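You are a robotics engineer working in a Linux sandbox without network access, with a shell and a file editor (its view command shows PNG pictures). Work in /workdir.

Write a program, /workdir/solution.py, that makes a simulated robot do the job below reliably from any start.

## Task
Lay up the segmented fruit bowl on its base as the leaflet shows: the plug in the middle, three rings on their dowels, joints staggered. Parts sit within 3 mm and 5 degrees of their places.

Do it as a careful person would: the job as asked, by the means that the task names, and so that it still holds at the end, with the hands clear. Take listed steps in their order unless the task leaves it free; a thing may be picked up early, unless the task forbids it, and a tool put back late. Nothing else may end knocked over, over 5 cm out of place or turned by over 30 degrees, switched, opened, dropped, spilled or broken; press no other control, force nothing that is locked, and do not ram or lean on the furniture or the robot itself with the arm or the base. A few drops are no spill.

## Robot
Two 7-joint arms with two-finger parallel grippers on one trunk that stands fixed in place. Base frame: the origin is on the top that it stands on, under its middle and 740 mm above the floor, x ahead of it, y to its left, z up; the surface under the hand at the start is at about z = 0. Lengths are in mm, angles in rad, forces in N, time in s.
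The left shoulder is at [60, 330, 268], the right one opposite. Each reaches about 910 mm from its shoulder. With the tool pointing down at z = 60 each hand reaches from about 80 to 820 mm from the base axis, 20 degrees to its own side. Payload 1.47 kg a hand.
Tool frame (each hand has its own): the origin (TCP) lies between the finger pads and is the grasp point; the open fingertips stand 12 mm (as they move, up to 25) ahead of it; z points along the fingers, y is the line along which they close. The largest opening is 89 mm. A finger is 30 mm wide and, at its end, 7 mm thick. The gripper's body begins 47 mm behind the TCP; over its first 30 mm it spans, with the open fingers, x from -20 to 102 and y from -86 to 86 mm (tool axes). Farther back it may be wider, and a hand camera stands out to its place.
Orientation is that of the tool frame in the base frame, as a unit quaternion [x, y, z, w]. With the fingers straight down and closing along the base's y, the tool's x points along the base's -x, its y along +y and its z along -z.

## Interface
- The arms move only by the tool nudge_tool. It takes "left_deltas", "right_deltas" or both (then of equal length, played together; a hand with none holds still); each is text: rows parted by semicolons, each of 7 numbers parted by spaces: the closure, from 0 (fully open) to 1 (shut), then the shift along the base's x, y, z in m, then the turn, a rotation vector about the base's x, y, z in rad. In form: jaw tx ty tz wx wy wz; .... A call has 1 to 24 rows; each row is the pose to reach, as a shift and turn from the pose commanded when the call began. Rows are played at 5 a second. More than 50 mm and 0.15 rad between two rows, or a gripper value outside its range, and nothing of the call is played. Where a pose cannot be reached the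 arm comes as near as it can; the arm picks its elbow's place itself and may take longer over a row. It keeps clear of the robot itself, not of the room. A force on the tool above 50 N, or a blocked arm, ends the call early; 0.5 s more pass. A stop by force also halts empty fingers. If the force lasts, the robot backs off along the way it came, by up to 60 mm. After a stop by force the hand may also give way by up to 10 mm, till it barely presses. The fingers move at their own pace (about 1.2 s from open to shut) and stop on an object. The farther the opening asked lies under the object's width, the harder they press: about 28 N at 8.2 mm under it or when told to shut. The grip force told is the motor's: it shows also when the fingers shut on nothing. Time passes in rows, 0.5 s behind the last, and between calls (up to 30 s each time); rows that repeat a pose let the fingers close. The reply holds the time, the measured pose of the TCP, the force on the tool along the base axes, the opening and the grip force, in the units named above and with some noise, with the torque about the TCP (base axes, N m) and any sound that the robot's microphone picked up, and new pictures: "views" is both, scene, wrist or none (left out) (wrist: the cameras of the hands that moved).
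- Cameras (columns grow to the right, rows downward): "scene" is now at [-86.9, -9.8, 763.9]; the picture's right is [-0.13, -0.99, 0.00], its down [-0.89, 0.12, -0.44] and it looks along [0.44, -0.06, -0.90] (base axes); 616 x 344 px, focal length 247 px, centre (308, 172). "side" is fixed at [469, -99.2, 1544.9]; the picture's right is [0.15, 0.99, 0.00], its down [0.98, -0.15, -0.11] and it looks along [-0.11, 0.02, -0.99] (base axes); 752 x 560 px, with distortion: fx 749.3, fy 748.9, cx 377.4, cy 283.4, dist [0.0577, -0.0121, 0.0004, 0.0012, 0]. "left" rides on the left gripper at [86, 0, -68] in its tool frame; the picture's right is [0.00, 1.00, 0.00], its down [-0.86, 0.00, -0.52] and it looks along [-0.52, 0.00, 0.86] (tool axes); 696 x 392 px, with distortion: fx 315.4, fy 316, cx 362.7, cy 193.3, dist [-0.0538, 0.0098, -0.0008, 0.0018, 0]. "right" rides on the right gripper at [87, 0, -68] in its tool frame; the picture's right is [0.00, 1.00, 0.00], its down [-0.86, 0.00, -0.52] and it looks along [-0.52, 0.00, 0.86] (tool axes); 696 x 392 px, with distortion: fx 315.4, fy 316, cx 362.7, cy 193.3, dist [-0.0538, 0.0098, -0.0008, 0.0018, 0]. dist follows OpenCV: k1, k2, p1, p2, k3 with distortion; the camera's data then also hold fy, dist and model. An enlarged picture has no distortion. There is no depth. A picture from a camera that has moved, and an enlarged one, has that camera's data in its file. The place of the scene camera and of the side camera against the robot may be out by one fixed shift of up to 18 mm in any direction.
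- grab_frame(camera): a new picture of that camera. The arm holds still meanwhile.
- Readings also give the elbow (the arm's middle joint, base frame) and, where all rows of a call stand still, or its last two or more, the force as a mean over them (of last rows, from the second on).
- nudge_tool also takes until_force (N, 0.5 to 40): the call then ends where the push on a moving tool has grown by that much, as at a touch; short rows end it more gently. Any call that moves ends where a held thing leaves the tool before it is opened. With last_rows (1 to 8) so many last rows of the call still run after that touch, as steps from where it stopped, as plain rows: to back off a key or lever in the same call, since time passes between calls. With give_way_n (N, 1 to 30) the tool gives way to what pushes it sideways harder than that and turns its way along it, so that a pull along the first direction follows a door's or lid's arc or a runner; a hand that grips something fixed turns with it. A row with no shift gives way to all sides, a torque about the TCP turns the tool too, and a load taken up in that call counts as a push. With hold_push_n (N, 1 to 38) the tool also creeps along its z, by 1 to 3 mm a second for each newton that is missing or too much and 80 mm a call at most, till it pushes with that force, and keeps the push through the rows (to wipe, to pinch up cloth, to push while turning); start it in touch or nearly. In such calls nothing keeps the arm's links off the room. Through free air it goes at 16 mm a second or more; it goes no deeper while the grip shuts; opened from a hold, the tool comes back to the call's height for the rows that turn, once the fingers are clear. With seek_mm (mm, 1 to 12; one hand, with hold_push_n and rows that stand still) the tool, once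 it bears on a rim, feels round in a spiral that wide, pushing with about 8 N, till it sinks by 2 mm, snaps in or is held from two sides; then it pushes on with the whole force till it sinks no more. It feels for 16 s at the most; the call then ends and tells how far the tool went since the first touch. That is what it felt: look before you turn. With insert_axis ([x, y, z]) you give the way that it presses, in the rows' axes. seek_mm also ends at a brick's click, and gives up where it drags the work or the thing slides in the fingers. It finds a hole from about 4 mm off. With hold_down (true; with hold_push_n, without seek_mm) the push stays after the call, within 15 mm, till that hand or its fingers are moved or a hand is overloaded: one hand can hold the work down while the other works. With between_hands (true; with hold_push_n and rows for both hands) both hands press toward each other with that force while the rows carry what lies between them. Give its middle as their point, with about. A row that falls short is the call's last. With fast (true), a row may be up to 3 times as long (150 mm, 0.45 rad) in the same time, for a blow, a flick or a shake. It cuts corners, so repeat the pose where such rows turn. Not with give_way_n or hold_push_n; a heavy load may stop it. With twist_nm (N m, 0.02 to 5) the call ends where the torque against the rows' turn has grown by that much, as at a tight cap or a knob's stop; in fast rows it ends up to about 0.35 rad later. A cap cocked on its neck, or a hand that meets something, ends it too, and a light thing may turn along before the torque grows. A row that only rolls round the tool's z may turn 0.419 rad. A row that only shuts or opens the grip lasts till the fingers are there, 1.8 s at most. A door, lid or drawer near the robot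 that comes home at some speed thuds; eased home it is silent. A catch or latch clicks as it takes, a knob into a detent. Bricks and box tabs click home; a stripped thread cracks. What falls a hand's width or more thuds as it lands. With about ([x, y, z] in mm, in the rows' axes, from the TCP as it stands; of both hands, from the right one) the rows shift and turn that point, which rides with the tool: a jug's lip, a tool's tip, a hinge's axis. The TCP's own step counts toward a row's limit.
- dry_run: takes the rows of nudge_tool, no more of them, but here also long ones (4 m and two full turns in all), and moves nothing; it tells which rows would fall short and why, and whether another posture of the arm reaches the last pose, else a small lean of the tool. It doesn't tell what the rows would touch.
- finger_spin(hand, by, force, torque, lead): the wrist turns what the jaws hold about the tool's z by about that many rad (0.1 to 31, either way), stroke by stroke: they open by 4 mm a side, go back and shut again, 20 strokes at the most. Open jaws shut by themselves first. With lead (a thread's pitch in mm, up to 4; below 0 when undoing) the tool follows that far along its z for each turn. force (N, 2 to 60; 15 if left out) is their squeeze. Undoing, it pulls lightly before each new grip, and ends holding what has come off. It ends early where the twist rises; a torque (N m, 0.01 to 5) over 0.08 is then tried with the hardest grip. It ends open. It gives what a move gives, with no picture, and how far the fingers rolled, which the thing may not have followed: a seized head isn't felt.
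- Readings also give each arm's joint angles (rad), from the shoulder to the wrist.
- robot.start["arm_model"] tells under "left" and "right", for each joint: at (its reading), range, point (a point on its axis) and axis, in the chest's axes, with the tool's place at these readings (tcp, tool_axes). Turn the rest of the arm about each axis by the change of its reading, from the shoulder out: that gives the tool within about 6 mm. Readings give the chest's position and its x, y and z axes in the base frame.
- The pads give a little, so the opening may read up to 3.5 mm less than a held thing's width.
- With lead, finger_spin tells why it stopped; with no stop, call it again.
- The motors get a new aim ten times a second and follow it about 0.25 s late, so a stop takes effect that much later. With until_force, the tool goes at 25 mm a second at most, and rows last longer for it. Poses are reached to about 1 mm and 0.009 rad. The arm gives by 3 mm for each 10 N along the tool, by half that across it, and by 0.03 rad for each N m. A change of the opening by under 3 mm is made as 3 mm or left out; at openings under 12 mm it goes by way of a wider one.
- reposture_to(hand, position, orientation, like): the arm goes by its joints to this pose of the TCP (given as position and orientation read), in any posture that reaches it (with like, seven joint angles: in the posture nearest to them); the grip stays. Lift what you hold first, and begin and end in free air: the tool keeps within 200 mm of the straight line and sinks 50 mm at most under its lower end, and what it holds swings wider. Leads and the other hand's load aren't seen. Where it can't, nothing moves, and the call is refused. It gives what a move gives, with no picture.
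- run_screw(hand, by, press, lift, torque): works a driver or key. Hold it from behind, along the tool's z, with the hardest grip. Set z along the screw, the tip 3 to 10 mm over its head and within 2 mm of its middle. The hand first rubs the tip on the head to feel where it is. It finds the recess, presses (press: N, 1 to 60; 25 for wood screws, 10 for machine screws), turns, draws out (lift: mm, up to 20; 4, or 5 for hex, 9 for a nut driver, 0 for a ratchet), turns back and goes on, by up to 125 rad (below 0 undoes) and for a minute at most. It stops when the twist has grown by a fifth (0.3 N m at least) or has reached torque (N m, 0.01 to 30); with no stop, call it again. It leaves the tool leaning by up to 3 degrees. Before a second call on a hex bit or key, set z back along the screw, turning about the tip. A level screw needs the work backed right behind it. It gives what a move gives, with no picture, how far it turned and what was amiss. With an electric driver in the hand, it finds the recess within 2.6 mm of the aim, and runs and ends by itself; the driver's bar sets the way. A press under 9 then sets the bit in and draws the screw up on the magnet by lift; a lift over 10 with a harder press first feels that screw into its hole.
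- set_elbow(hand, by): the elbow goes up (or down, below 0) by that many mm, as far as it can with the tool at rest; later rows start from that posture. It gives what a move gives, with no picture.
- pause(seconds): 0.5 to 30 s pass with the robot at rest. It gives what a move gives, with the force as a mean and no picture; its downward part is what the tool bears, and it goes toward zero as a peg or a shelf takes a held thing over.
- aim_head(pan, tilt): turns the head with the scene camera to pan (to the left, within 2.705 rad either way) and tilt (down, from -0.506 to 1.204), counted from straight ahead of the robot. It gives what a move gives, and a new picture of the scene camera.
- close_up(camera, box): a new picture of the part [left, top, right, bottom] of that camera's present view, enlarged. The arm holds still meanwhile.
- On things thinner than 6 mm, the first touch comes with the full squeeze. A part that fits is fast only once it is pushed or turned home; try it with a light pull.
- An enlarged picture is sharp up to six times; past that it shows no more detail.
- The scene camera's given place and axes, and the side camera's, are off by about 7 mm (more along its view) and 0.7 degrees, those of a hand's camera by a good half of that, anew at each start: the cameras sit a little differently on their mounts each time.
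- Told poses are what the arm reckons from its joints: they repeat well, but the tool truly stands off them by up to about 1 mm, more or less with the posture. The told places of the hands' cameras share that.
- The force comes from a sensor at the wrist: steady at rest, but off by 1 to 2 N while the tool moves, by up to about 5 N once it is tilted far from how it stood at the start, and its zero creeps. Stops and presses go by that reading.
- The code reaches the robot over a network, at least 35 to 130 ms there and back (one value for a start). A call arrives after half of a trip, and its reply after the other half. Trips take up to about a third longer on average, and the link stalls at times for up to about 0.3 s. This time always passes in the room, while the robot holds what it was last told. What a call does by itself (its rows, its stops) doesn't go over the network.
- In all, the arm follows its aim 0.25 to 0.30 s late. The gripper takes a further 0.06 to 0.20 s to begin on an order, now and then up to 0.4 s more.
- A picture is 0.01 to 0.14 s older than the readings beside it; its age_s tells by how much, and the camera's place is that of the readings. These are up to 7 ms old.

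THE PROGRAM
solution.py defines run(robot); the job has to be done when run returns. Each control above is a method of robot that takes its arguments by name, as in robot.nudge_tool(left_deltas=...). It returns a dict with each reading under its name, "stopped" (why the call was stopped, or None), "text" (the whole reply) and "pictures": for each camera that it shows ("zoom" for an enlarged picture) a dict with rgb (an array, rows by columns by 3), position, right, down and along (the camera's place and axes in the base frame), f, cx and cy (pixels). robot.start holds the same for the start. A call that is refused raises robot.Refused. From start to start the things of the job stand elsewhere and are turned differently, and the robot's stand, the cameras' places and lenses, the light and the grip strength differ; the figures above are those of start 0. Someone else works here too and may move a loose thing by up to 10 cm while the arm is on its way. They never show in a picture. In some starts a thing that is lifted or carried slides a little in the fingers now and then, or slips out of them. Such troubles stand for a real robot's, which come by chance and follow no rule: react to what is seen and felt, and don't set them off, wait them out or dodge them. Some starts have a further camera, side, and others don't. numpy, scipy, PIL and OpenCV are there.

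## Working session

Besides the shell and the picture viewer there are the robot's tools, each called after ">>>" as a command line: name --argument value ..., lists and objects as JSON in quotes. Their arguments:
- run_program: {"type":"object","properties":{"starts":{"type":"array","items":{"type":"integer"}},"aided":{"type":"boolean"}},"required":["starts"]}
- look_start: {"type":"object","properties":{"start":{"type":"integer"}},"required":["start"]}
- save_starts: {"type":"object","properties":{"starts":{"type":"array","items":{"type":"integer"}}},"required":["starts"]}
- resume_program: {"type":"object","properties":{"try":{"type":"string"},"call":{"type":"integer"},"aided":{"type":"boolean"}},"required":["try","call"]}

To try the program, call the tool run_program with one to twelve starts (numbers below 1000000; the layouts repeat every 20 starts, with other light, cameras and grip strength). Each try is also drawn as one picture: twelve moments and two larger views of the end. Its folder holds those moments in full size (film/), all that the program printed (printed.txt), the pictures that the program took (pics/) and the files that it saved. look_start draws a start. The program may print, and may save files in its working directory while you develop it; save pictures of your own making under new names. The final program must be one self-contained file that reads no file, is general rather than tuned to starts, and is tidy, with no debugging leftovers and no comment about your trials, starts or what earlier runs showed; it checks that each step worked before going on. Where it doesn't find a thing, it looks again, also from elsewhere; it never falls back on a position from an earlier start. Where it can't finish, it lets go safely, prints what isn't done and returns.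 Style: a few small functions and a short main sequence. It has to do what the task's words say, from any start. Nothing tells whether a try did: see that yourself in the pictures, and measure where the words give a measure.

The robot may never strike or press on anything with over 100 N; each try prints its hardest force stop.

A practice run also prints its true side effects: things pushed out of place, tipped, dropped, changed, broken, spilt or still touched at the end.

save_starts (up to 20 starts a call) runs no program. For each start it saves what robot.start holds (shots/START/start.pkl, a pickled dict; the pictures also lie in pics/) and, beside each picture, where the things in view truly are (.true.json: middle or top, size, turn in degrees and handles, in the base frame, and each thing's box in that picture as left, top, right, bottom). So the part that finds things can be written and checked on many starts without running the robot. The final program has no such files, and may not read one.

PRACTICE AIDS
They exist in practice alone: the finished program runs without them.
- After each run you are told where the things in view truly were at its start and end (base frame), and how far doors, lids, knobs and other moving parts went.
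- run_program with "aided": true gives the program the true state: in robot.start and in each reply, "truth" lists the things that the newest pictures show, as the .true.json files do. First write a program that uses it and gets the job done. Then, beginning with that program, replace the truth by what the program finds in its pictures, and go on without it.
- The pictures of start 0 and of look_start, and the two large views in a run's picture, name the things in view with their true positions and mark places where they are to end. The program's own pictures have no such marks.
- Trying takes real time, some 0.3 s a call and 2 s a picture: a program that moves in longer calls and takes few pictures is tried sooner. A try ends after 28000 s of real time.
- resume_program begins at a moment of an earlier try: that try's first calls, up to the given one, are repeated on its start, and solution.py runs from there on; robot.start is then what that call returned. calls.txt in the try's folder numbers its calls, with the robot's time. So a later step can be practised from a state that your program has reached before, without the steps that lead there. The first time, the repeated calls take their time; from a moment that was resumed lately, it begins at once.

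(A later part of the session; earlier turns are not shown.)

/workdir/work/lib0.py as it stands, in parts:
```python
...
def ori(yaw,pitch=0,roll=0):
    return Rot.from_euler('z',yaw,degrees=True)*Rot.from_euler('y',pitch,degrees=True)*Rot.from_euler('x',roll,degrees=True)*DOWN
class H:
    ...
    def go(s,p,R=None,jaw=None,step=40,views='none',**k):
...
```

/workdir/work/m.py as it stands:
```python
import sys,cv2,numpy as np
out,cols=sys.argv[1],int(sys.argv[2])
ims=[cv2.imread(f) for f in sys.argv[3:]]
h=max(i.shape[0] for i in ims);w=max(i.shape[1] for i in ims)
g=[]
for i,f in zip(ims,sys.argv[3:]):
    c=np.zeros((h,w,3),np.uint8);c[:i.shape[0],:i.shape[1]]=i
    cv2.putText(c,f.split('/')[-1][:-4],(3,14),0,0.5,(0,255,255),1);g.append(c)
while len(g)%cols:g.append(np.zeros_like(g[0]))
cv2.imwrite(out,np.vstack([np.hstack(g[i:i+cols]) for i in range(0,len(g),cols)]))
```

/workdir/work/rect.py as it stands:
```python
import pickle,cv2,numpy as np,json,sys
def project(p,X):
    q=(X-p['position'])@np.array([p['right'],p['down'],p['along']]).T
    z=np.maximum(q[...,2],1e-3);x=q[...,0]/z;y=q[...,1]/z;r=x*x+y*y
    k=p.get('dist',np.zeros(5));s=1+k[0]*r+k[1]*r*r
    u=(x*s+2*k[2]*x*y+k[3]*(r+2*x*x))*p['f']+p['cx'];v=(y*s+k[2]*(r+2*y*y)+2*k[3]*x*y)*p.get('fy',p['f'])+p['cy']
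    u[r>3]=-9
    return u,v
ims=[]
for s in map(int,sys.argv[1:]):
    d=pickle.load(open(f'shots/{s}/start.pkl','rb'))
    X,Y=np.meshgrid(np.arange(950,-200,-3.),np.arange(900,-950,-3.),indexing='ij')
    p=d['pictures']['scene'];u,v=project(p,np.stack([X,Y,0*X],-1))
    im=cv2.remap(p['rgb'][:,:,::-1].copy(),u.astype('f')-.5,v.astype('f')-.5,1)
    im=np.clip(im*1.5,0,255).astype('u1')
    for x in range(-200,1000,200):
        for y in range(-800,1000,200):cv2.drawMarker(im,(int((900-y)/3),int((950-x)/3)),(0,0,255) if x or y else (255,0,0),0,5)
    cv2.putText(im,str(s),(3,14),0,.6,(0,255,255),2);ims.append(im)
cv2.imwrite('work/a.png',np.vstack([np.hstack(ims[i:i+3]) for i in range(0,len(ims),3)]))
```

View /workdir/work/a.png

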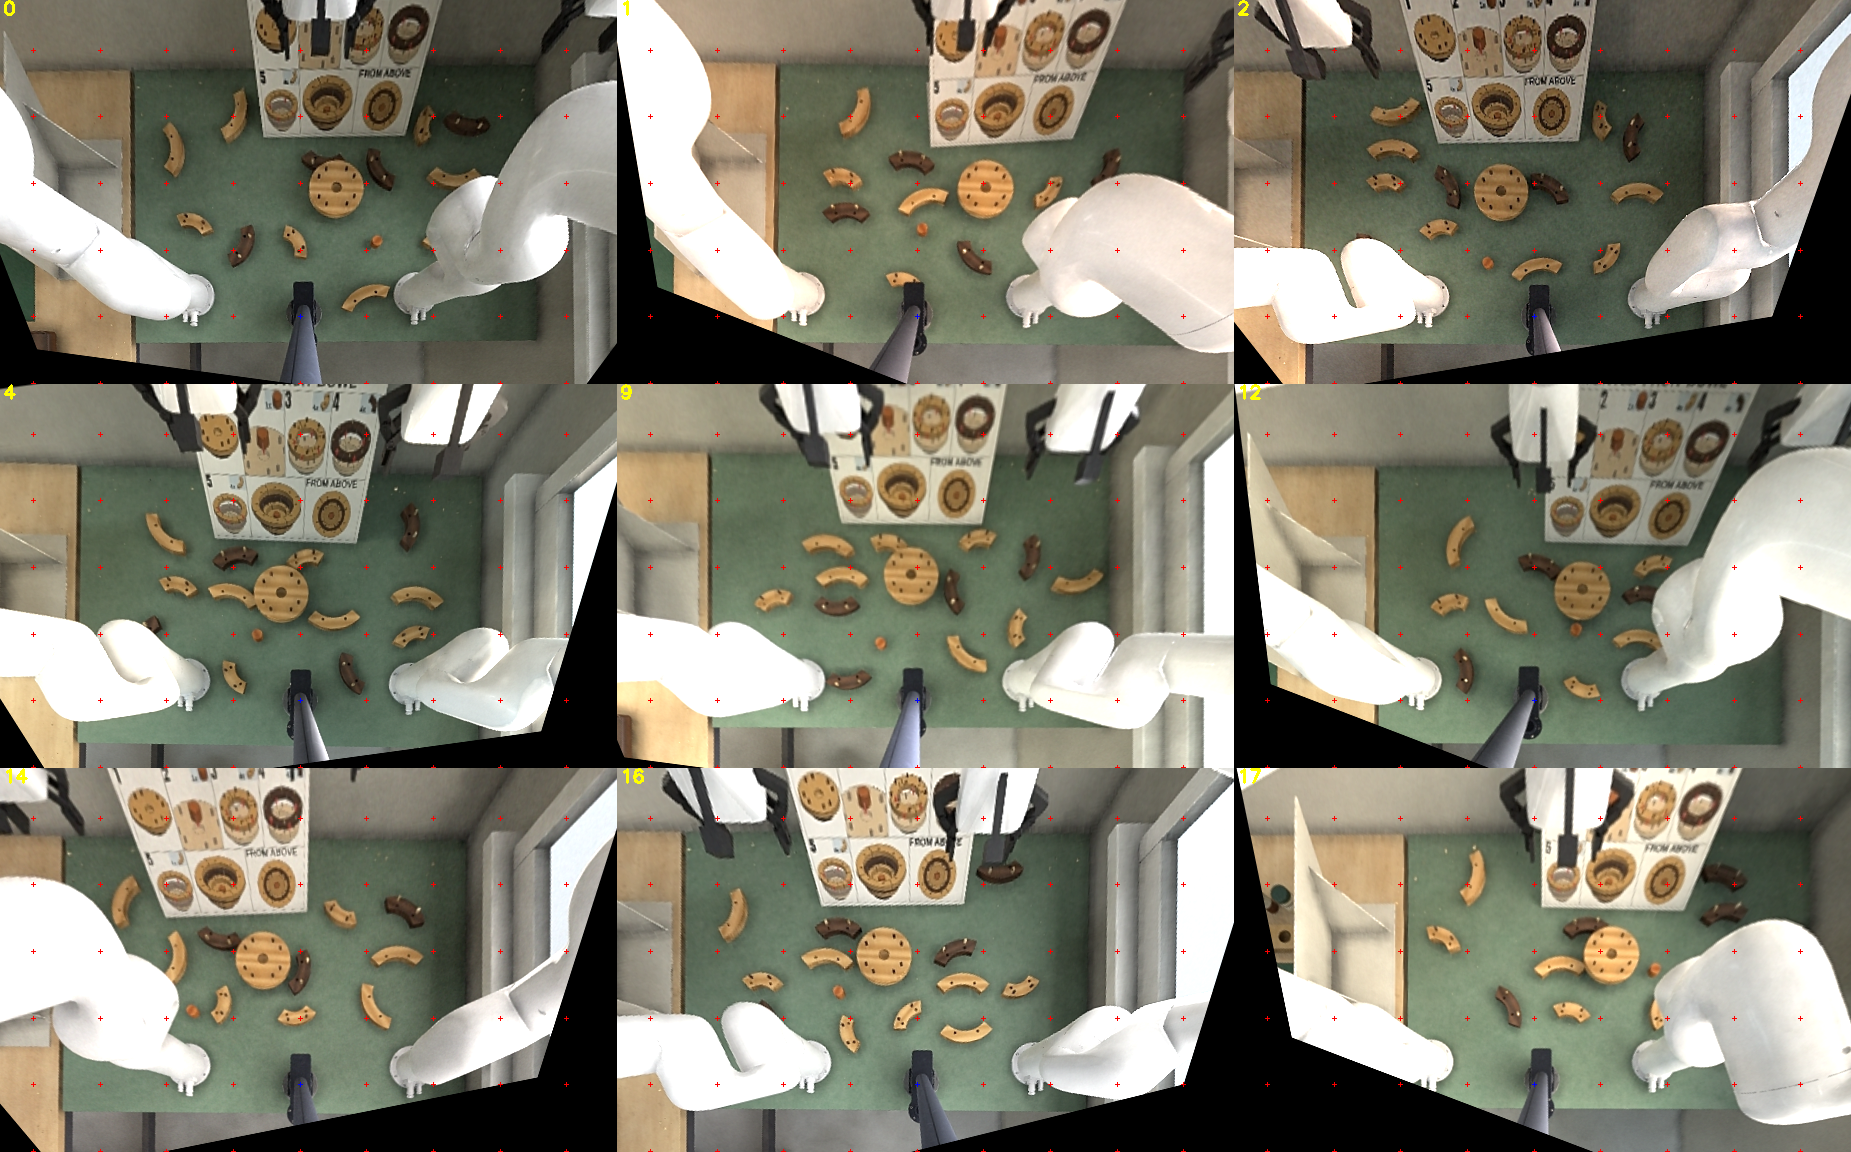

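```bash
cd /workdir; cat work/lib0.py > solution.py; cat >> solution.py <<'E'
import time
def run(robot):
    L=H(robot,'left');Rr=H(robot,'right')
    L.go([330,330,330],ori(90))
    Rr.go([400,-330,200],ori(180),jaw=0.4)
    def dry(h,pts):
        rows=[];acc=np.zeros(3)
        for p,R in pts:
            rows.append([h.jaw,*((np.array(p)-h.p)/1000),*(R*h.R.inv()).as_rotvec()])
        o=robot.dry_run(**{h.n+'_deltas':';'.join(' '.join('%.6f'%v for v in r) for r in rows)})
        return o
    first=True
    for az in (0,-85):
      for r in (240,200,170,140,110):
        for rel in (45,90,135,180,225,270,315):
            p=np.array([60+r*np.cos(np.radians(az)),-330+r*np.sin(np.radians(az)),25])
            mid=np.array([60+300*np.cos(np.radians(az)),-330+300*np.sin(np.radians(az)),150])
            o=dry(Rr,[(mid,ori(az+rel)),(p+[0,0,100],ori(az+rel)),(p,ori(az+rel))])
            if first: print({k:v for k,v in o.items()}); first=False
            print(az,r,rel,o['text'])
E
```

```text
(no output)
```

>>> run_program --starts '[3]'

```text
start 3: the program ran to its end; ended at 15 s after 73 calls; force stops 0; side effects: none; picture: runs/005_start3/film.png
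truly, at the start (base frame, mm): yew plug middle [289.0, -21.0, 13.0], turned 29.0 degrees; small birch segment middle [167.0, 58.0, 16.0], turned 58.0 degrees; small birch segment middle [328.0, 238.0, 16.0], turned 37.0 degrees; small birch segment middle [122.0, -188.0, 16.0], turned -137.0 degrees; small birch segment middle [457.0, -183.0, 16.0], turned -6.0 degrees; medium walnut segment middle [114.0, 208.0, 16.0], turned -128.0 degrees; medium walnut segment middle [365.0, 67.0, 16.0], turned 177.0 degrees; medium walnut segment middle [282.0, -241.0, 16.0], turned -21.0 degrees; medium walnut segment middle [455.0, -418.0, 16.0], turned 33.0 degrees; large birch segment middle [444.0, -2.0, 10.0], turned -1.0 degrees; large birch segment middle [493.0, 354.0, 10.0], turned -95.0 degrees; large birch segment middle [72.0, -442.0, 10.0], turned 105.0 degrees; large birch segment middle [273.0, -496.0, 10.0], turned -22.0 degrees; bowl leaflet middle [629.0, -87.0, 133.0], turned -91.0 degrees
truly, at the end (base frame, mm): yew plug middle [289.0, -21.0, 13.0], turned 29.0 degrees; small birch segment middle [167.0, 58.0, 16.0], turned 58.0 degrees; small birch segment middle [328.0, 238.0, 16.0], turned 37.0 degrees; small birch segment middle [122.0, -188.0, 16.0], turned -137.0 degrees; small birch segment middle [457.0, -183.0, 16.0], turned -6.0 degrees; medium walnut segment middle [114.0, 208.0, 16.0], turned -128.0 degrees; medium walnut segment middle [365.0, 67.0, 16.0], turned 177.0 degrees; medium walnut segment middle [282.0, -241.0, 16.0], turned -21.0 degrees; medium walnut segment middle [455.0, -418.0, 16.0], turned 33.0 degrees; large birch segment middle [444.0, -2.0, 10.0], turned -1.0 degrees; large birch segment middle [493.0, 354.0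, 10.0], turned -95.0 degrees; large birch segment middle [72.0, -442.0, 10.0], turned 105.0 degrees; large birch segment middle [273.0, -496.0, 10.0], turned -22.0 degrees; bowl leaflet middle [629.0, -87.0, 133.0], turned -91.0 degrees; rack leaflet middle [322.0, 641.0, 133.0], turned 180.0 degrees
(1 is at the shoulder); short by 71.0 mm and 0.0 rad; another posture of the arm reaches the last pose)
-85 140 225 right hand would fall short: row 3 (row 3: joint 2, 4 at its end (1 is at the shoulder); short by 71.0 mm and 0.0 rad; another posture of the arm reaches the last pose)
-85 140 270 right hand would fall short: row 3 (row 3: the arm would meet the robot's body; short by 90.0 mm and 0.0 rad; no clear posture reaches the last pose from here; it does with the tool turned by [0.262, 0.017, 0.0] rad about the base axes)
-85 140 315 right hand would fall short: row 3 (row 3: joint 2, 4 at its end (1 is at the shoulder); short by 74.0 mm and 0.0 rad; another posture of the arm reaches the last pose)
-85 110 45 right hand would fall short: row 2, 3 (row 2: joint 2, 4, 7 at its end (1 is at the shoulder); short by 12.0 mm and 0.0 rad; no clear posture reaches the last pose from here; it does with the tool turned by [0.262, 0.017, 0.0] rad about the base axes)
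-85 110 90 right hand would fall short: row 2, 3 (row 2: the arm would meet the robot's body; short by 36.0 mm and 0.0 rad; no clear posture reaches the last pose from here; it does with the tool turned by [0.524, 0.052, 0.0] rad about the base axes)
-85 110 135 right hand would fall short: row 2, 3 (row 2: joint 4 at its end (1 is at the shoulder); short by 9.0 mm and 0.0 rad; no clear posture reaches the last pose from here; it does with the tool turned by [0.175, 0.192, 0.0] rad about the base axes)
-85 110 180 right hand would fall short: row 2, 3 (row 2: the arm would meet the robot's body; short by 19.0 mm and 0.0 rad; no clear posture reaches the last pose from here; it does with the tool turned by [0.175, 0.192, 0.0] rad about the base axes)
-85 110 225 right hand would fall short: row 2, 3 (row 2: joint 4 at its end (1 is at the shoulder); short by 9.0 mm and 0.0 rad; no clear posture reaches the last pose from here; it does with the tool turned by [0.192, -0.175, 0.0] rad about the base axes)
-85 110 270 right hand would fall short: row 2, 3 (row 2: the arm would meet the robot's body; short by 48.0 mm and 0.0 rad; no clear posture reaches the last pose from here; it does with the tool turned by [0.524, 0.052, 0.0] rad about the base axes)
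-85 110 315 right hand would fall short: row 2, 3 (row 2: the arm would meet the robot's body; short by 13.0 mm and 0.0 rad; no clear posture reaches the last pose from here; it does with the tool turned by [0.175, 0.192, 0.0] rad about the base axes)
```

```bash
cd /workdir; sed -e 's/right hand would fall short: //; s/(1 is at the shoulder)//; s/another posture of the arm reaches the last pose/OTHER/; s/no clear posture reaches the last pose from here/NONE/; s/it does with the tool turned by/lean/; s/rad about the base axes//; s/the arm would meet the robot.s body/BODY/; s/ at its end//; s/ mm and 0.0 rad//; s/row [0-9, ]*(//' runs/005_start3/printed.txt | cut -c1-200
```

```text
left cmd [330. 330. 330.] got [329.7, 330.0, 330.0] [-0.706, 0.708, -0.001, 0.001] None [0.3, -0.2, -0.4] 88.8 [0.087, -0.721, -0.059, 2.36, -0.038, 1.501, -1.527] 3.2
right cmd [ 400. -330.  200.] got [400.1, -329.9, 200.3] [1.0, 0.0, 0.0, 0.001] None [0.0, -0.1, 0.2] 52.8 [-0.333, -0.433, 0.311, 2.524, 0.148, 1.038, -0.126] 9.4
{'stopped': None, 'text': 'every row is in reach', 'every row is in reach': '', 'pictures': {}}
0 240 45 every row is in reach
0 240 90 every row is in reach
0 240 135 every row is in reach
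0 240 180 every row is in reach
0 240 225 every row is in reach
0 240 270 every row is in reach
0 240 315 every row is in reach
0 200 45 every row is in reach
0 200 90 every row is in reach
0 200 135 every row is in reach
0 200 180 every row is in reach
0 200 225 every row is in reach
0 200 270 every row is in reach
0 200 315 every row is in reach
0 170 45 row 3: joint 4, 7 ; short by 49.0; OTHER)
0 170 90 row 3: joint 2, 4 ; short by 24.0; OTHER)
0 170 135 row 3: joint 2, 4 ; short by 23.0; OTHER)
0 170 180 row 3: joint 2, 4 ; short by 23.0; OTHER)
0 170 225 row 3: joint 2, 4 ; short by 23.0; OTHER)
0 170 270 row 3: joint 2, 4 ; short by 24.0; OTHER)
0 170 315 row 3: joint 2, 4 ; short by 22.0; OTHER)
0 140 45 row 3: joint 4, 7 ; short by 88.0; OTHER)
0 140 90 row 2: BODY; short by 10.0; NONE; lean [-0.367, 0.367, 0.0] )
0 140 135 row 3: joint 2, 4 ; short by 72.0; OTHER)
0 140 180 row 3: joint 2, 4 ; short by 72.0; OTHER)
0 140 225 row 3: joint 2, 4 ; short by 72.0; OTHER)
0 140 270 row 2: BODY; short by 10.0; NONE; lean [0.0, 0.524, 0.0] )
0 140 315 row 3: joint 2, 4 ; short by 74.0; OTHER)
0 110 45 row 2: joint 4, 7 ; short by 11.0; NONE)
0 110 90 row 2: BODY; short by 36.0; NONE)
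0 110 135 row 2: joint 4 ; short by 11.0; NONE)
0 110 180 row 2: BODY; short by 36.0; NONE; lean [0.0, 0.262, 0.0] )
0 110 225 row 2: joint 4 ; short by 9.0; NONE)
0 110 270 row 2: BODY; short by 36.0; NONE)
0 110 315 row 2: BODY; short by 13.0; NONE)
-85 240 45 every row is in reach
-85 240 90 every row is in reach
-85 240 135 every row is in reach
-85 240 180 every row is in reach
-85 240 225 every row is in reach
-85 240 270 every row is in reach
-85 240 315 every row is in reach
-85 200 45 every row is in reach
-85 200 90 every row is in reach
-85 200 135 every row is in reach
-85 200 180 every row is in reach
-85 200 225 every row is in reach
-85 200 270 every row is in reach
-85 200 315 every row is in reach
-85 170 45 row 3: joint 2, 4, 7 ; short by 31.0; OTHER)
-85 170 90 row 3: joint 2, 4 ; short by 23.0; OTHER)
-85 170 135 row 3: joint 2, 4 ; short by 23.0; OTHER)
-85 170 180 row 3: joint 2, 4 ; short by 9.0 mm and 0.017 rad; OTHER)
-85 170 225 row 3: joint 2, 4 ; short by 23.0; OTHER)
-85 170 270 row 3: joint 2, 4 ; short by 23.0; OTHER)
-85 170 315 row 3: joint 2, 4 ; short by 24.0; OTHER)
-85 140 45 row 3: joint 2, 4, 7 ; short by 74.0; OTHER)
-85 140 90 row 2: BODY; short by 10.0; NONE; lean [0.175, 0.192, 0.0] )
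-85 140 135 row 3: joint 2, 4 ; short by 71.0; OTHER)
-85 140 180 row 3: joint 2, 4 ; short by 71.0; OTHER)
-85 140 225 row 3: joint 2, 4 ; short by 71.0; OTHER)
-85 140 270 row 3: BODY; short by 90.0; NONE; lean [0.262, 0.017, 0.0] )
-85 140 315 row 3: joint 2, 4 ; short by 74.0; OTHER)
-85 110 45 row 2: joint 2, 4, 7 ; short by 12.0; NONE; lean [0.262, 0.017, 0.0] )
-85 110 90 row 2: BODY; short by 36.0; NONE; lean [0.524, 0.052, 0.0] )
-85 110 135 row 2: joint 4 ; short by 9.0; NONE; lean [0.175, 0.192, 0.0] )
-85 110 180 row 2: BODY; short by 19.0; NONE; lean [0.175, 0.192, 0.0] )
-85 110 225 row 2: joint 4 ; short by 9.0; NONE; lean [0.192, -0.175, 0.0] )
-85 110 270 row 2: BODY; short by 48.0; NONE; lean [0.524, 0.052, 0.0] )
-85 110 315 row 2: BODY; short by 13.0; NONE; lean [0.175, 0.192, 0.0] )
```

```bash
cd /workdir; cat work/lib0.py > solution.py; cat >> solution.py <<'E'
def run(robot):
    L=H(robot,'left');Rr=H(robot,'right')
    data=[]
    def grab(c,tag): data.append((tag,robot.grab_frame(camera=c)))
    Rr.go([330,-420,300],ori(90))
    L.go([330,100,330],ori(135))
    L.go([330,0,330],ori(270))
    L.go([330,0,330],ori(270,-45))
    Rr.go([330,-300,230],ori(90),jaw=0.44)
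    grab('left','g1')
    data.append(('g1z',robot.close_up(camera='left',box=[363-130,150,363+130,297])))
    Rr.go([330,-300,230],ori(180),jaw=0.44)
    grab('left','g2')
    Rr.go([330,-300,150],ori(180),jaw=0.44)
    grab('left','g3')
    L.go([330,100,330],ori(270))
    Rr.go([450,-450,300],ori(265))
    for p,pt in (([450,-500,300],-20),([450,-550,150],-40),([300,-550,300],-30)):
        Rr.go(p,ori(265,pt)); grab('right','win')
    Rr.go([400,-400,250],ori(180))
    print(robot.dry_run(right_deltas='0 0 0 0 0 0 -1.5; 0 0 0 0 0 0 0;0 0 0 0 0 0 1.5; 0 0 0 0 0 0 2.2')['text'])
    Rr.go([400,-400,250],ori(45))
    print(robot.dry_run(right_deltas='0 0 0 0 0 0 1.5; 0 0 0 0 0 0 3;0 0 0 0 0 0 4.4')['text'])
    print(robot.dry_run(right_deltas='0 0 0 0 0 0 1.5; 0 0 0 0 0 0 3;0 0 0 0 0 0 -1.88')['text'])
    print(robot.dry_run(right_deltas='0 0 0 0 0 0 -1.88')['text'])
    pickle.dump(data,open('data.pkl','wb'))
E
```

```text
(no output)
```

>>> run_program --starts '[1]'

```text
start 1: the program ran to its end; ended at 39 s after 25 calls; force stops 0; side effects: none; picture: runs/006_start1/film.png
truly, at the start (base frame, mm): yew plug middle [249.0, -18.0, 13.0], turned 73.0 degrees; small birch segment middle [97.0, 31.0, 16.0], turned -15.0 degrees; small birch segment middle [396.0, 213.0, 16.0], turned -10.0 degrees; small birch segment middle [271.0, -488.0, 16.0], turned 93.0 degrees; small birch segment middle [362.0, -383.0, 16.0], turned -129.0 degrees; medium walnut segment middle [296.0, 203.0, 16.0], turned 1.0 degrees; medium walnut segment middle [447.0, 15.0, 16.0], turned -8.0 degrees; medium walnut segment middle [168.0, -170.0, 16.0], turned 137.0 degrees; medium walnut segment middle [430.0, -556.0, 16.0], turned -116.0 degrees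; large birch segment middle [334.0, -20.0, 10.0], turned 19.0 degrees; large birch segment middle [585.0, 175.0, 10.0], turned -119.0 degrees; large birch segment middle [206.0, -392.0, 10.0], turned 106.0 degrees; large birch segment middle [188.0, -686.0, 10.0], turned -20.0 degrees; bowl leaflet middle [609.0, -243.0, 133.0], turned -86.0 degrees
truly, at the end (base frame, mm): yew plug middle [249.0, -18.0, 13.0], turned 73.0 degrees; small birch segment middle [97.0, 31.0, 16.0], turned -15.0 degrees; small birch segment middle [396.0, 213.0, 16.0], turned -10.0 degrees; small birch segment middle [271.0, -488.0, 16.0], turned 93.0 degrees; small birch segment middle [362.0, -383.0, 16.0], turned -129.0 degrees; medium walnut segment middle [296.0, 203.0, 16.0], turned 1.0 degrees; medium walnut segment middle [447.0, 15.0, 16.0], turned -8.0 degrees; medium walnut segment middle [168.0, -170.0, 16.0], turned 137.0 degrees; medium walnut segment middle [430.0, -556.0, 16.0], turned -116.0 degrees; large birch segment middle [334.0, -20.0, 10.0], turned 19.0 degrees; large birch segment middle [585.0, 175.0, 10.0], turned -119.0 degrees; large birch segment middle [206.0, -392.0, 10.0], turned 106.0 degrees; large birch segment middle [188.0, -686.0, 10.0], turned -20.0 degrees; bowl leaflet middle [609.0, -243.0, 133.0], turned -86.0 degrees
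right cmd [ 330. -420.  300.] got [329.5, -420.0, 299.3] [0.708, -0.706, 0.001, -0.002] None [0.1, -0.2, 0.0] 88.7 [-0.471, -0.684, 0.106, 2.423, 0.072, 1.398, 1.169] 3.2
left cmd [330. 100. 330.] got [329.7, 100.2, 329.9] [0.923, -0.384, 0.002, 0.001] None [0.3, -0.1, -0.3] 88.7 [0.658, -0.426, 0.038, 2.161, 0.016, 1.403, -0.099] 7.5
left cmd [330.   0. 330.] got [330.4, -0.4, 330.0] [0.706, 0.708, 0.0, 0.0] None [0.0, 0.2, -0.2] 88.7 [0.349, -0.202, 0.48, 1.937, 0.094, 1.384, 2.377] 11.7
left cmd [330.   0. 330.] got [330.2, -0.1, 329.8] [0.654, 0.652, -0.273, 0.271] None [-0.2, -0.4, -0.8] 88.7 [0.531, -0.532, 0.087, 2.47, 0.901, 0.904, 1.709] 13.8
right cmd [ 330. -300.  230.] got [329.7, -300.3, 229.7] [0.707, -0.707, 0.001, -0.001] None [0.0, -0.2, 0.4] 50.0 [-0.326, -0.771, 0.36, 2.637, 0.264, 1.25, 1.422] 15.4
right cmd [ 330. -300.  230.] got [329.9, -300.2, 229.5] [1.0, -0.001, -0.002, 0.0] None [0.0, 0.1, 0.1] 50.0 [0.056, -0.712, 0.045, 2.641, 0.031, 1.215, 0.08] 18.9
right cmd [ 330. -300.  150.] got [330.0, -300.4, 149.4] [1.0, -0.001, -0.002, -0.001] None [0.0, 0.0, -0.2] 50.0 [0.056, -0.611, 0.052, 2.819, 0.04, 0.935, 0.079] 20.2
left cmd [330. 100. 330.] got [329.9, 99.6, 330.3] [0.706, 0.708, -0.001, 0.0] None [0.0, 0.2, -0.4] 88.7 [0.305, -0.447, 0.314, 2.154, 0.138, 1.417, 2.143] 22.3
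right cmd [ 450. -450.  300.] got [450.6, -450.1, 300.1] [0.738, 0.675, 0.0, 0.0] None [0.1, -0.2, -0.1] 50.0 [0.225, -0.269, -0.463, 2.08, -0.122, 1.304, -1.672] 25.4
right cmd [ 450. -500.  300.] got [450.6, -499.9, 299.6] [0.726, 0.665, -0.128, 0.12] None [-0.3, 0.0, -0.3] 50.0 [0.18, -0.257, -0.368, 2.124, -0.466, 1.255, -1.517] 26.8
right cmd [ 450. -550.  150.] got [449.8, -550.1, 149.4] [0.693, 0.634, -0.253, 0.23] None [0.0, 0.6, -0.2] 50.0 [0.105, 0.014, -0.353, 2.377, -0.949, 0.888, -1.056] 28.6
right cmd [ 300. -550.  300.] got [299.7, -550.3, 299.8] [0.711, 0.654, -0.19, 0.174] None [-0.1, 0.1, 0.0] 50.0 [0.037, -0.778, -0.328, 2.532, -0.766, 1.36, -1.527] 30.7
right cmd [ 400. -400.  250.] got [400.1, -399.9, 249.7] [1.0, 0.001, -0.001, 0.002] None [0.0, -0.5, 0.0] 50.0 [-0.037, -0.436, -0.143, 2.395, -0.068, 1.18, -0.141] 34.0
every row is in reach
right cmd [ 400. -400.  250.] got [400.4, -399.8, 249.6] [-0.381, 0.925, 0.0, -0.001] None [-0.2, -0.2, -0.1] 50.0 [-0.456, -0.442, 0.222, 2.393, 0.099, 1.183, 2.066] 38.4
every row is in reach
every row is in reach
every row is in reach
```

```bash
cd /workdir; cat > work/x.py <<'E'
import pickle,cv2,numpy as np,os,sys
from scipy.spatial.transform import Rotation as Rot
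exec(open('work/rect.py').read().split('ims=[]')[0])
d=pickle.load(open('runs/006_start1/data.pkl','rb'))
os.makedirs('work/e3',exist_ok=True)
for i,(t,o) in enumerate(d):
    p=list(o['pictures'].values())[0];im=p['rgb'][:,:,::-1].copy()
    if t[0]=='g':
        im=cv2.resize(np.clip(im*1.6,0,255).astype('u1'),None,fx=2.5,fy=2.5,interpolation=cv2.INTER_CUBIC)
        R=Rot.from_quat(o['right_orientation']);P=np.array(o['right_position'])
        for z in range(20,-320,-20):
            for a in range(-120,121,20):
                q=[0,a,z] if t.startswith('g1') else [a,0,z]
                u,v=project(p,(R.apply(q)+P)[None]);cv2.circle(im,(int(u[0]*2.5),int(v[0]*2.5)),3 if (z%100==0 or a==0) else 2,(0,0,255) if (z%100==0 or a==0) else (0,255,255),-1)
        if t!='g1z': im=im[200:,560:1260]
    cv2.imwrite(f'work/e3/{i:02d}_{t}.png',im)
E
python3 work/x.py; python3 work/m.py work/a.png 3 work/e3/0[023]*;  python3 work/m.py work/b.png 2 work/e3/0[456]*
```

```text
Traceback (most recent call last):
  File "/workdir/work/x.py", line 10, in <module>
    R=Rot.from_quat(o['right_orientation']);P=np.array(o['right_position'])
                    ~^^^^^^^^^^^^^^^^^^^^^
KeyError: 'right_orientation'
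[ WARN:0@0.010] global loadsave.cpp:275 findDecoder imread_('work/e3/0[023]*'): can't open/read file: check file path/integrity
Traceback (most recent call last):
  File "/workdir/work/m.py", line 4, in <module>
    h=max(i.shape[0] for i in ims);w=max(i.shape[1] for i in ims)
  File "/workdir/work/m.py", line 4, in <genexpr>
    h=max(i.shape[0] for i in ims);w=max(i.shape[1] for i in ims)
          ^^^^^^^
AttributeError: 'NoneType' object has no attribute 'shape'
[ WARN:0@0.009] global loadsave.cpp:275 findDecoder imread_('work/e3/0[456]*'): can't open/read file: check file path/integrity
Traceback (most recent call last):
  File "/workdir/work/m.py", line 4, in <module>
    h=max(i.shape[0] for i in ims);w=max(i.shape[1] for i in ims)
  File "/workdir/work/m.py", line 4, in <genexpr>
    h=max(i.shape[0] for i in ims);w=max(i.shape[1] for i in ims)
          ^^^^^^^
AttributeError: 'NoneType' object has no attribute 'shape'
```

View /workdir/work/a.png

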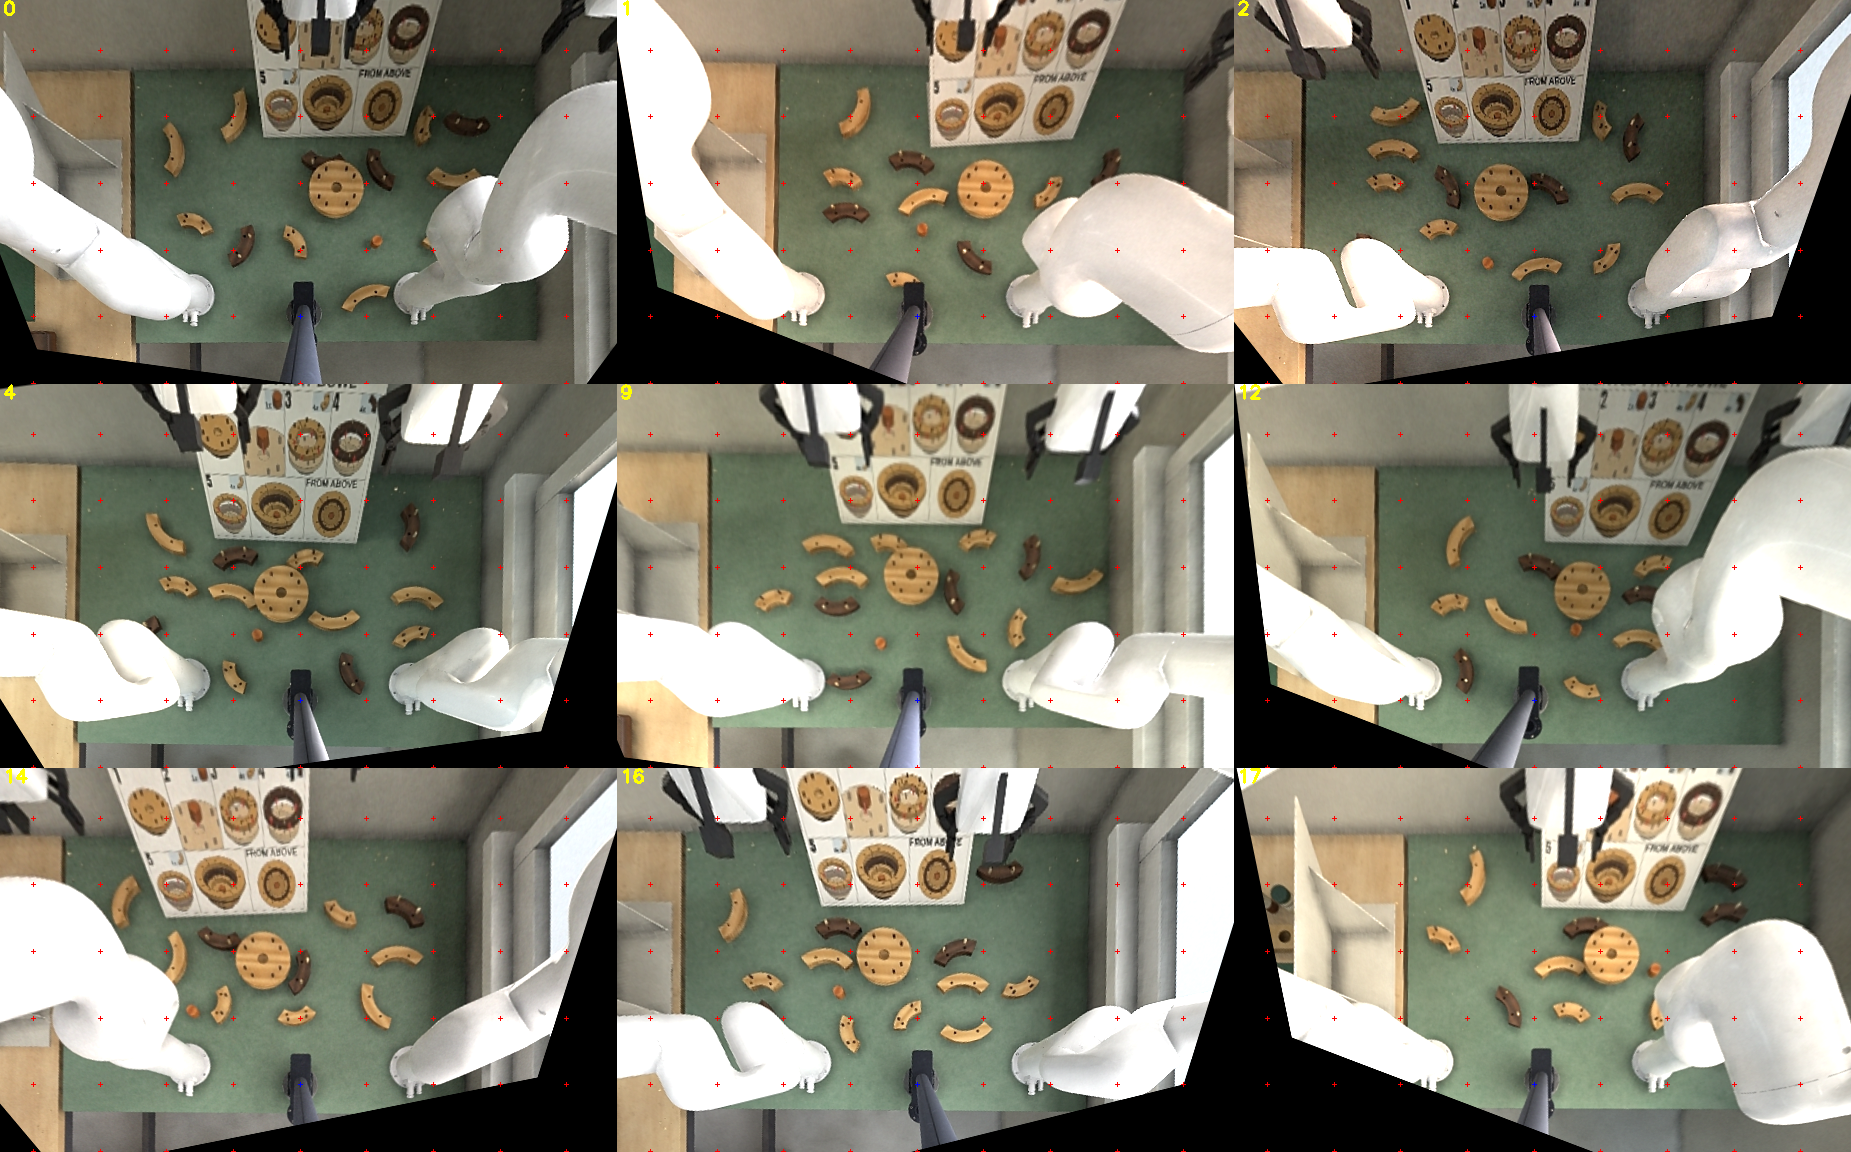

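View /workdir/work/b.png

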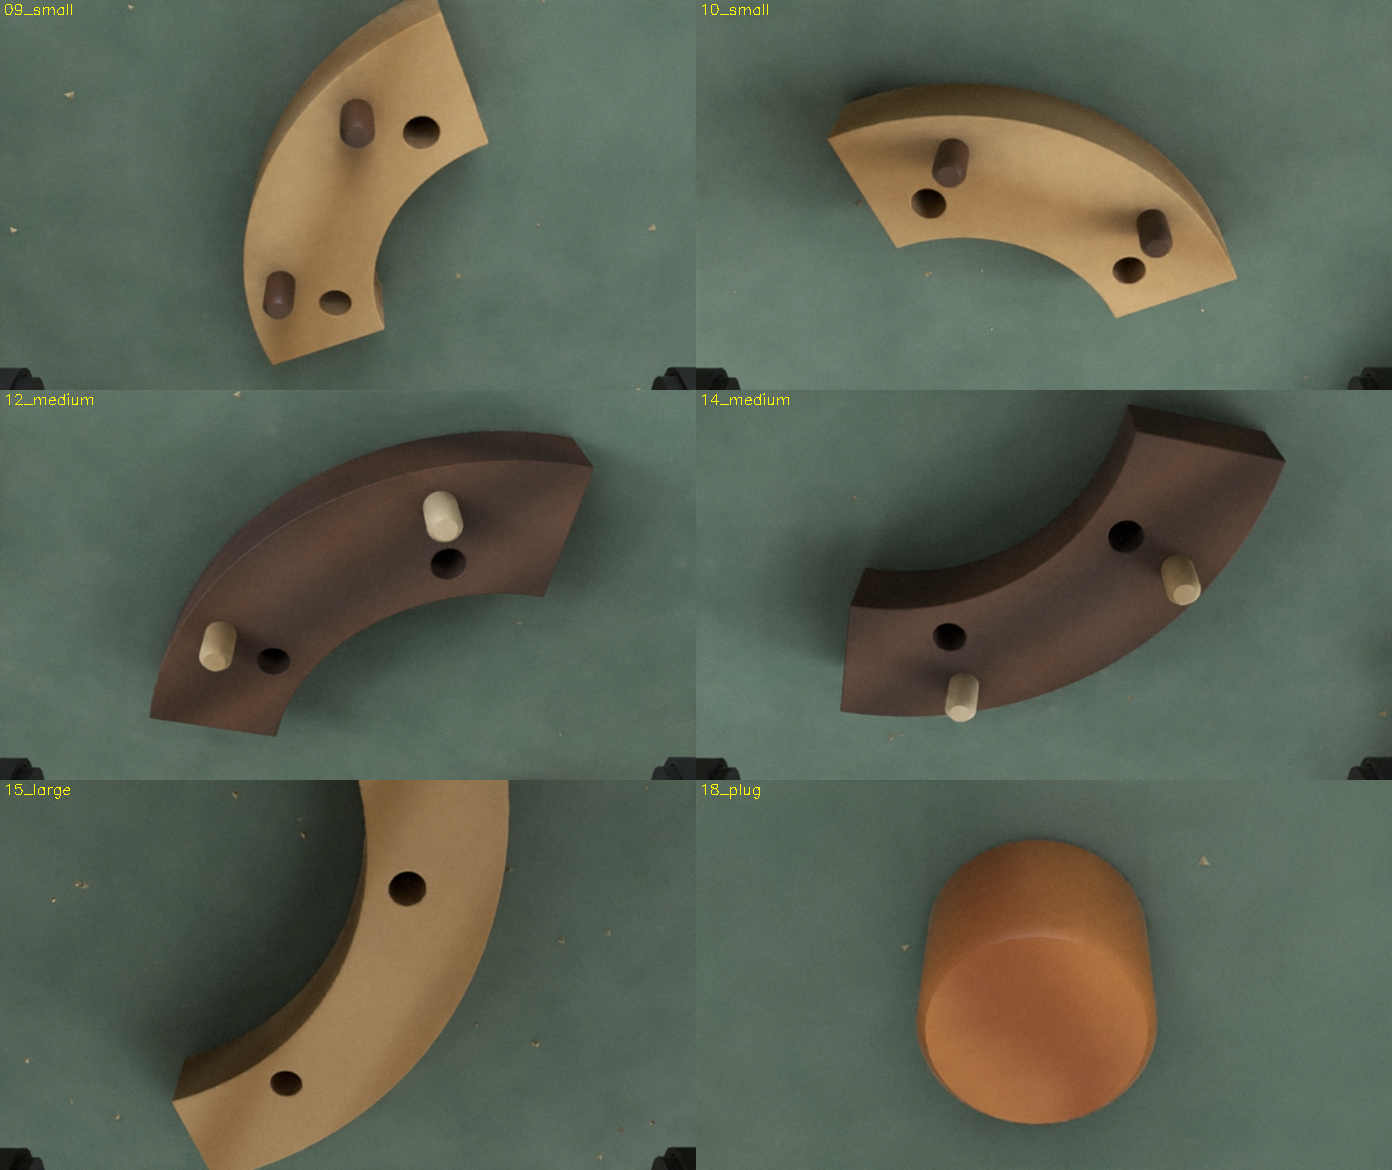

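```bash
cd /workdir; sed -i "s/R=Rot.from_quat(o\['right_orientation'\]);P=np.array(o\['right_position'\])/R=Rot.from_quat([.707,-.707,0,0] if i<2 else [1,0,0,0]);P=np.array([330,-300,229.6 if i<3 else 149.4])/" work/x.py; python3 work/x.py && python3 work/m.py work/g.png 2 work/e3/0[02]* &&  python3 work/m.py work/w.png 2 work/e3/0[1456]*; python3 -c "
import pickle;d=pickle.load(open('/workdir/runs/006_start1/data.pkl','rb'));print([k for k in d[0][1]],d[0][1]['text']);print([k for k in d[1][1]])"
```

```text
['stopped', 'text', 'taken', 'pictures'] taken
['stopped', 'text', '2.61 times; it has an f, cx and cy of its own', 'pictures']
```

View /workdir/work/g.png

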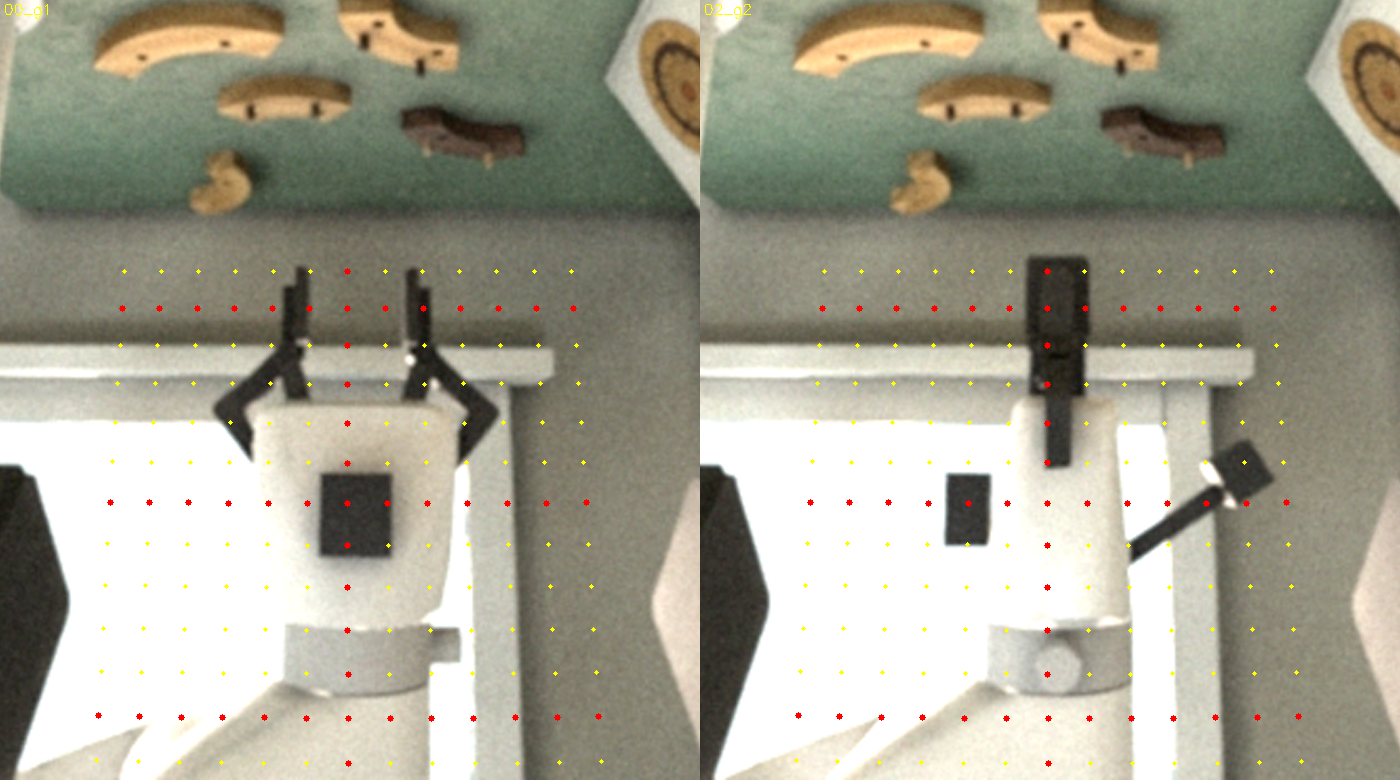

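View /workdir/work/e3/01_g1z.png

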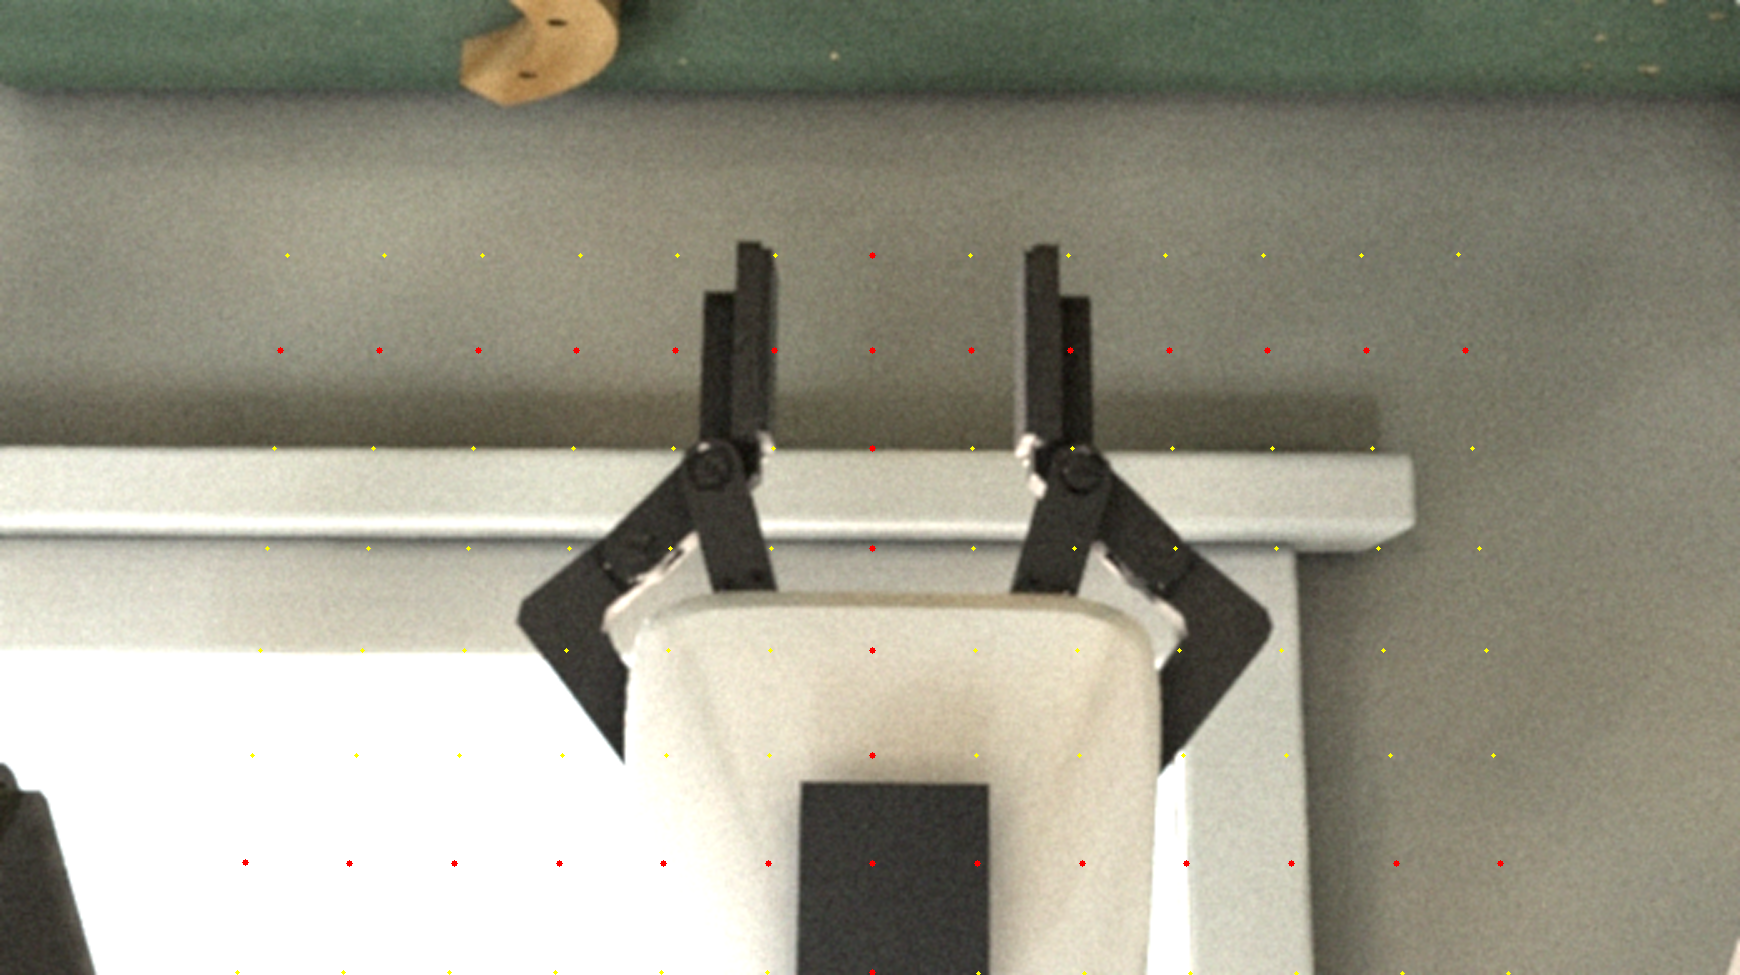

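```bash
cd /workdir; python3 work/m.py work/w.png 2 work/e3/0[456]*
```

```text
(no output)
```

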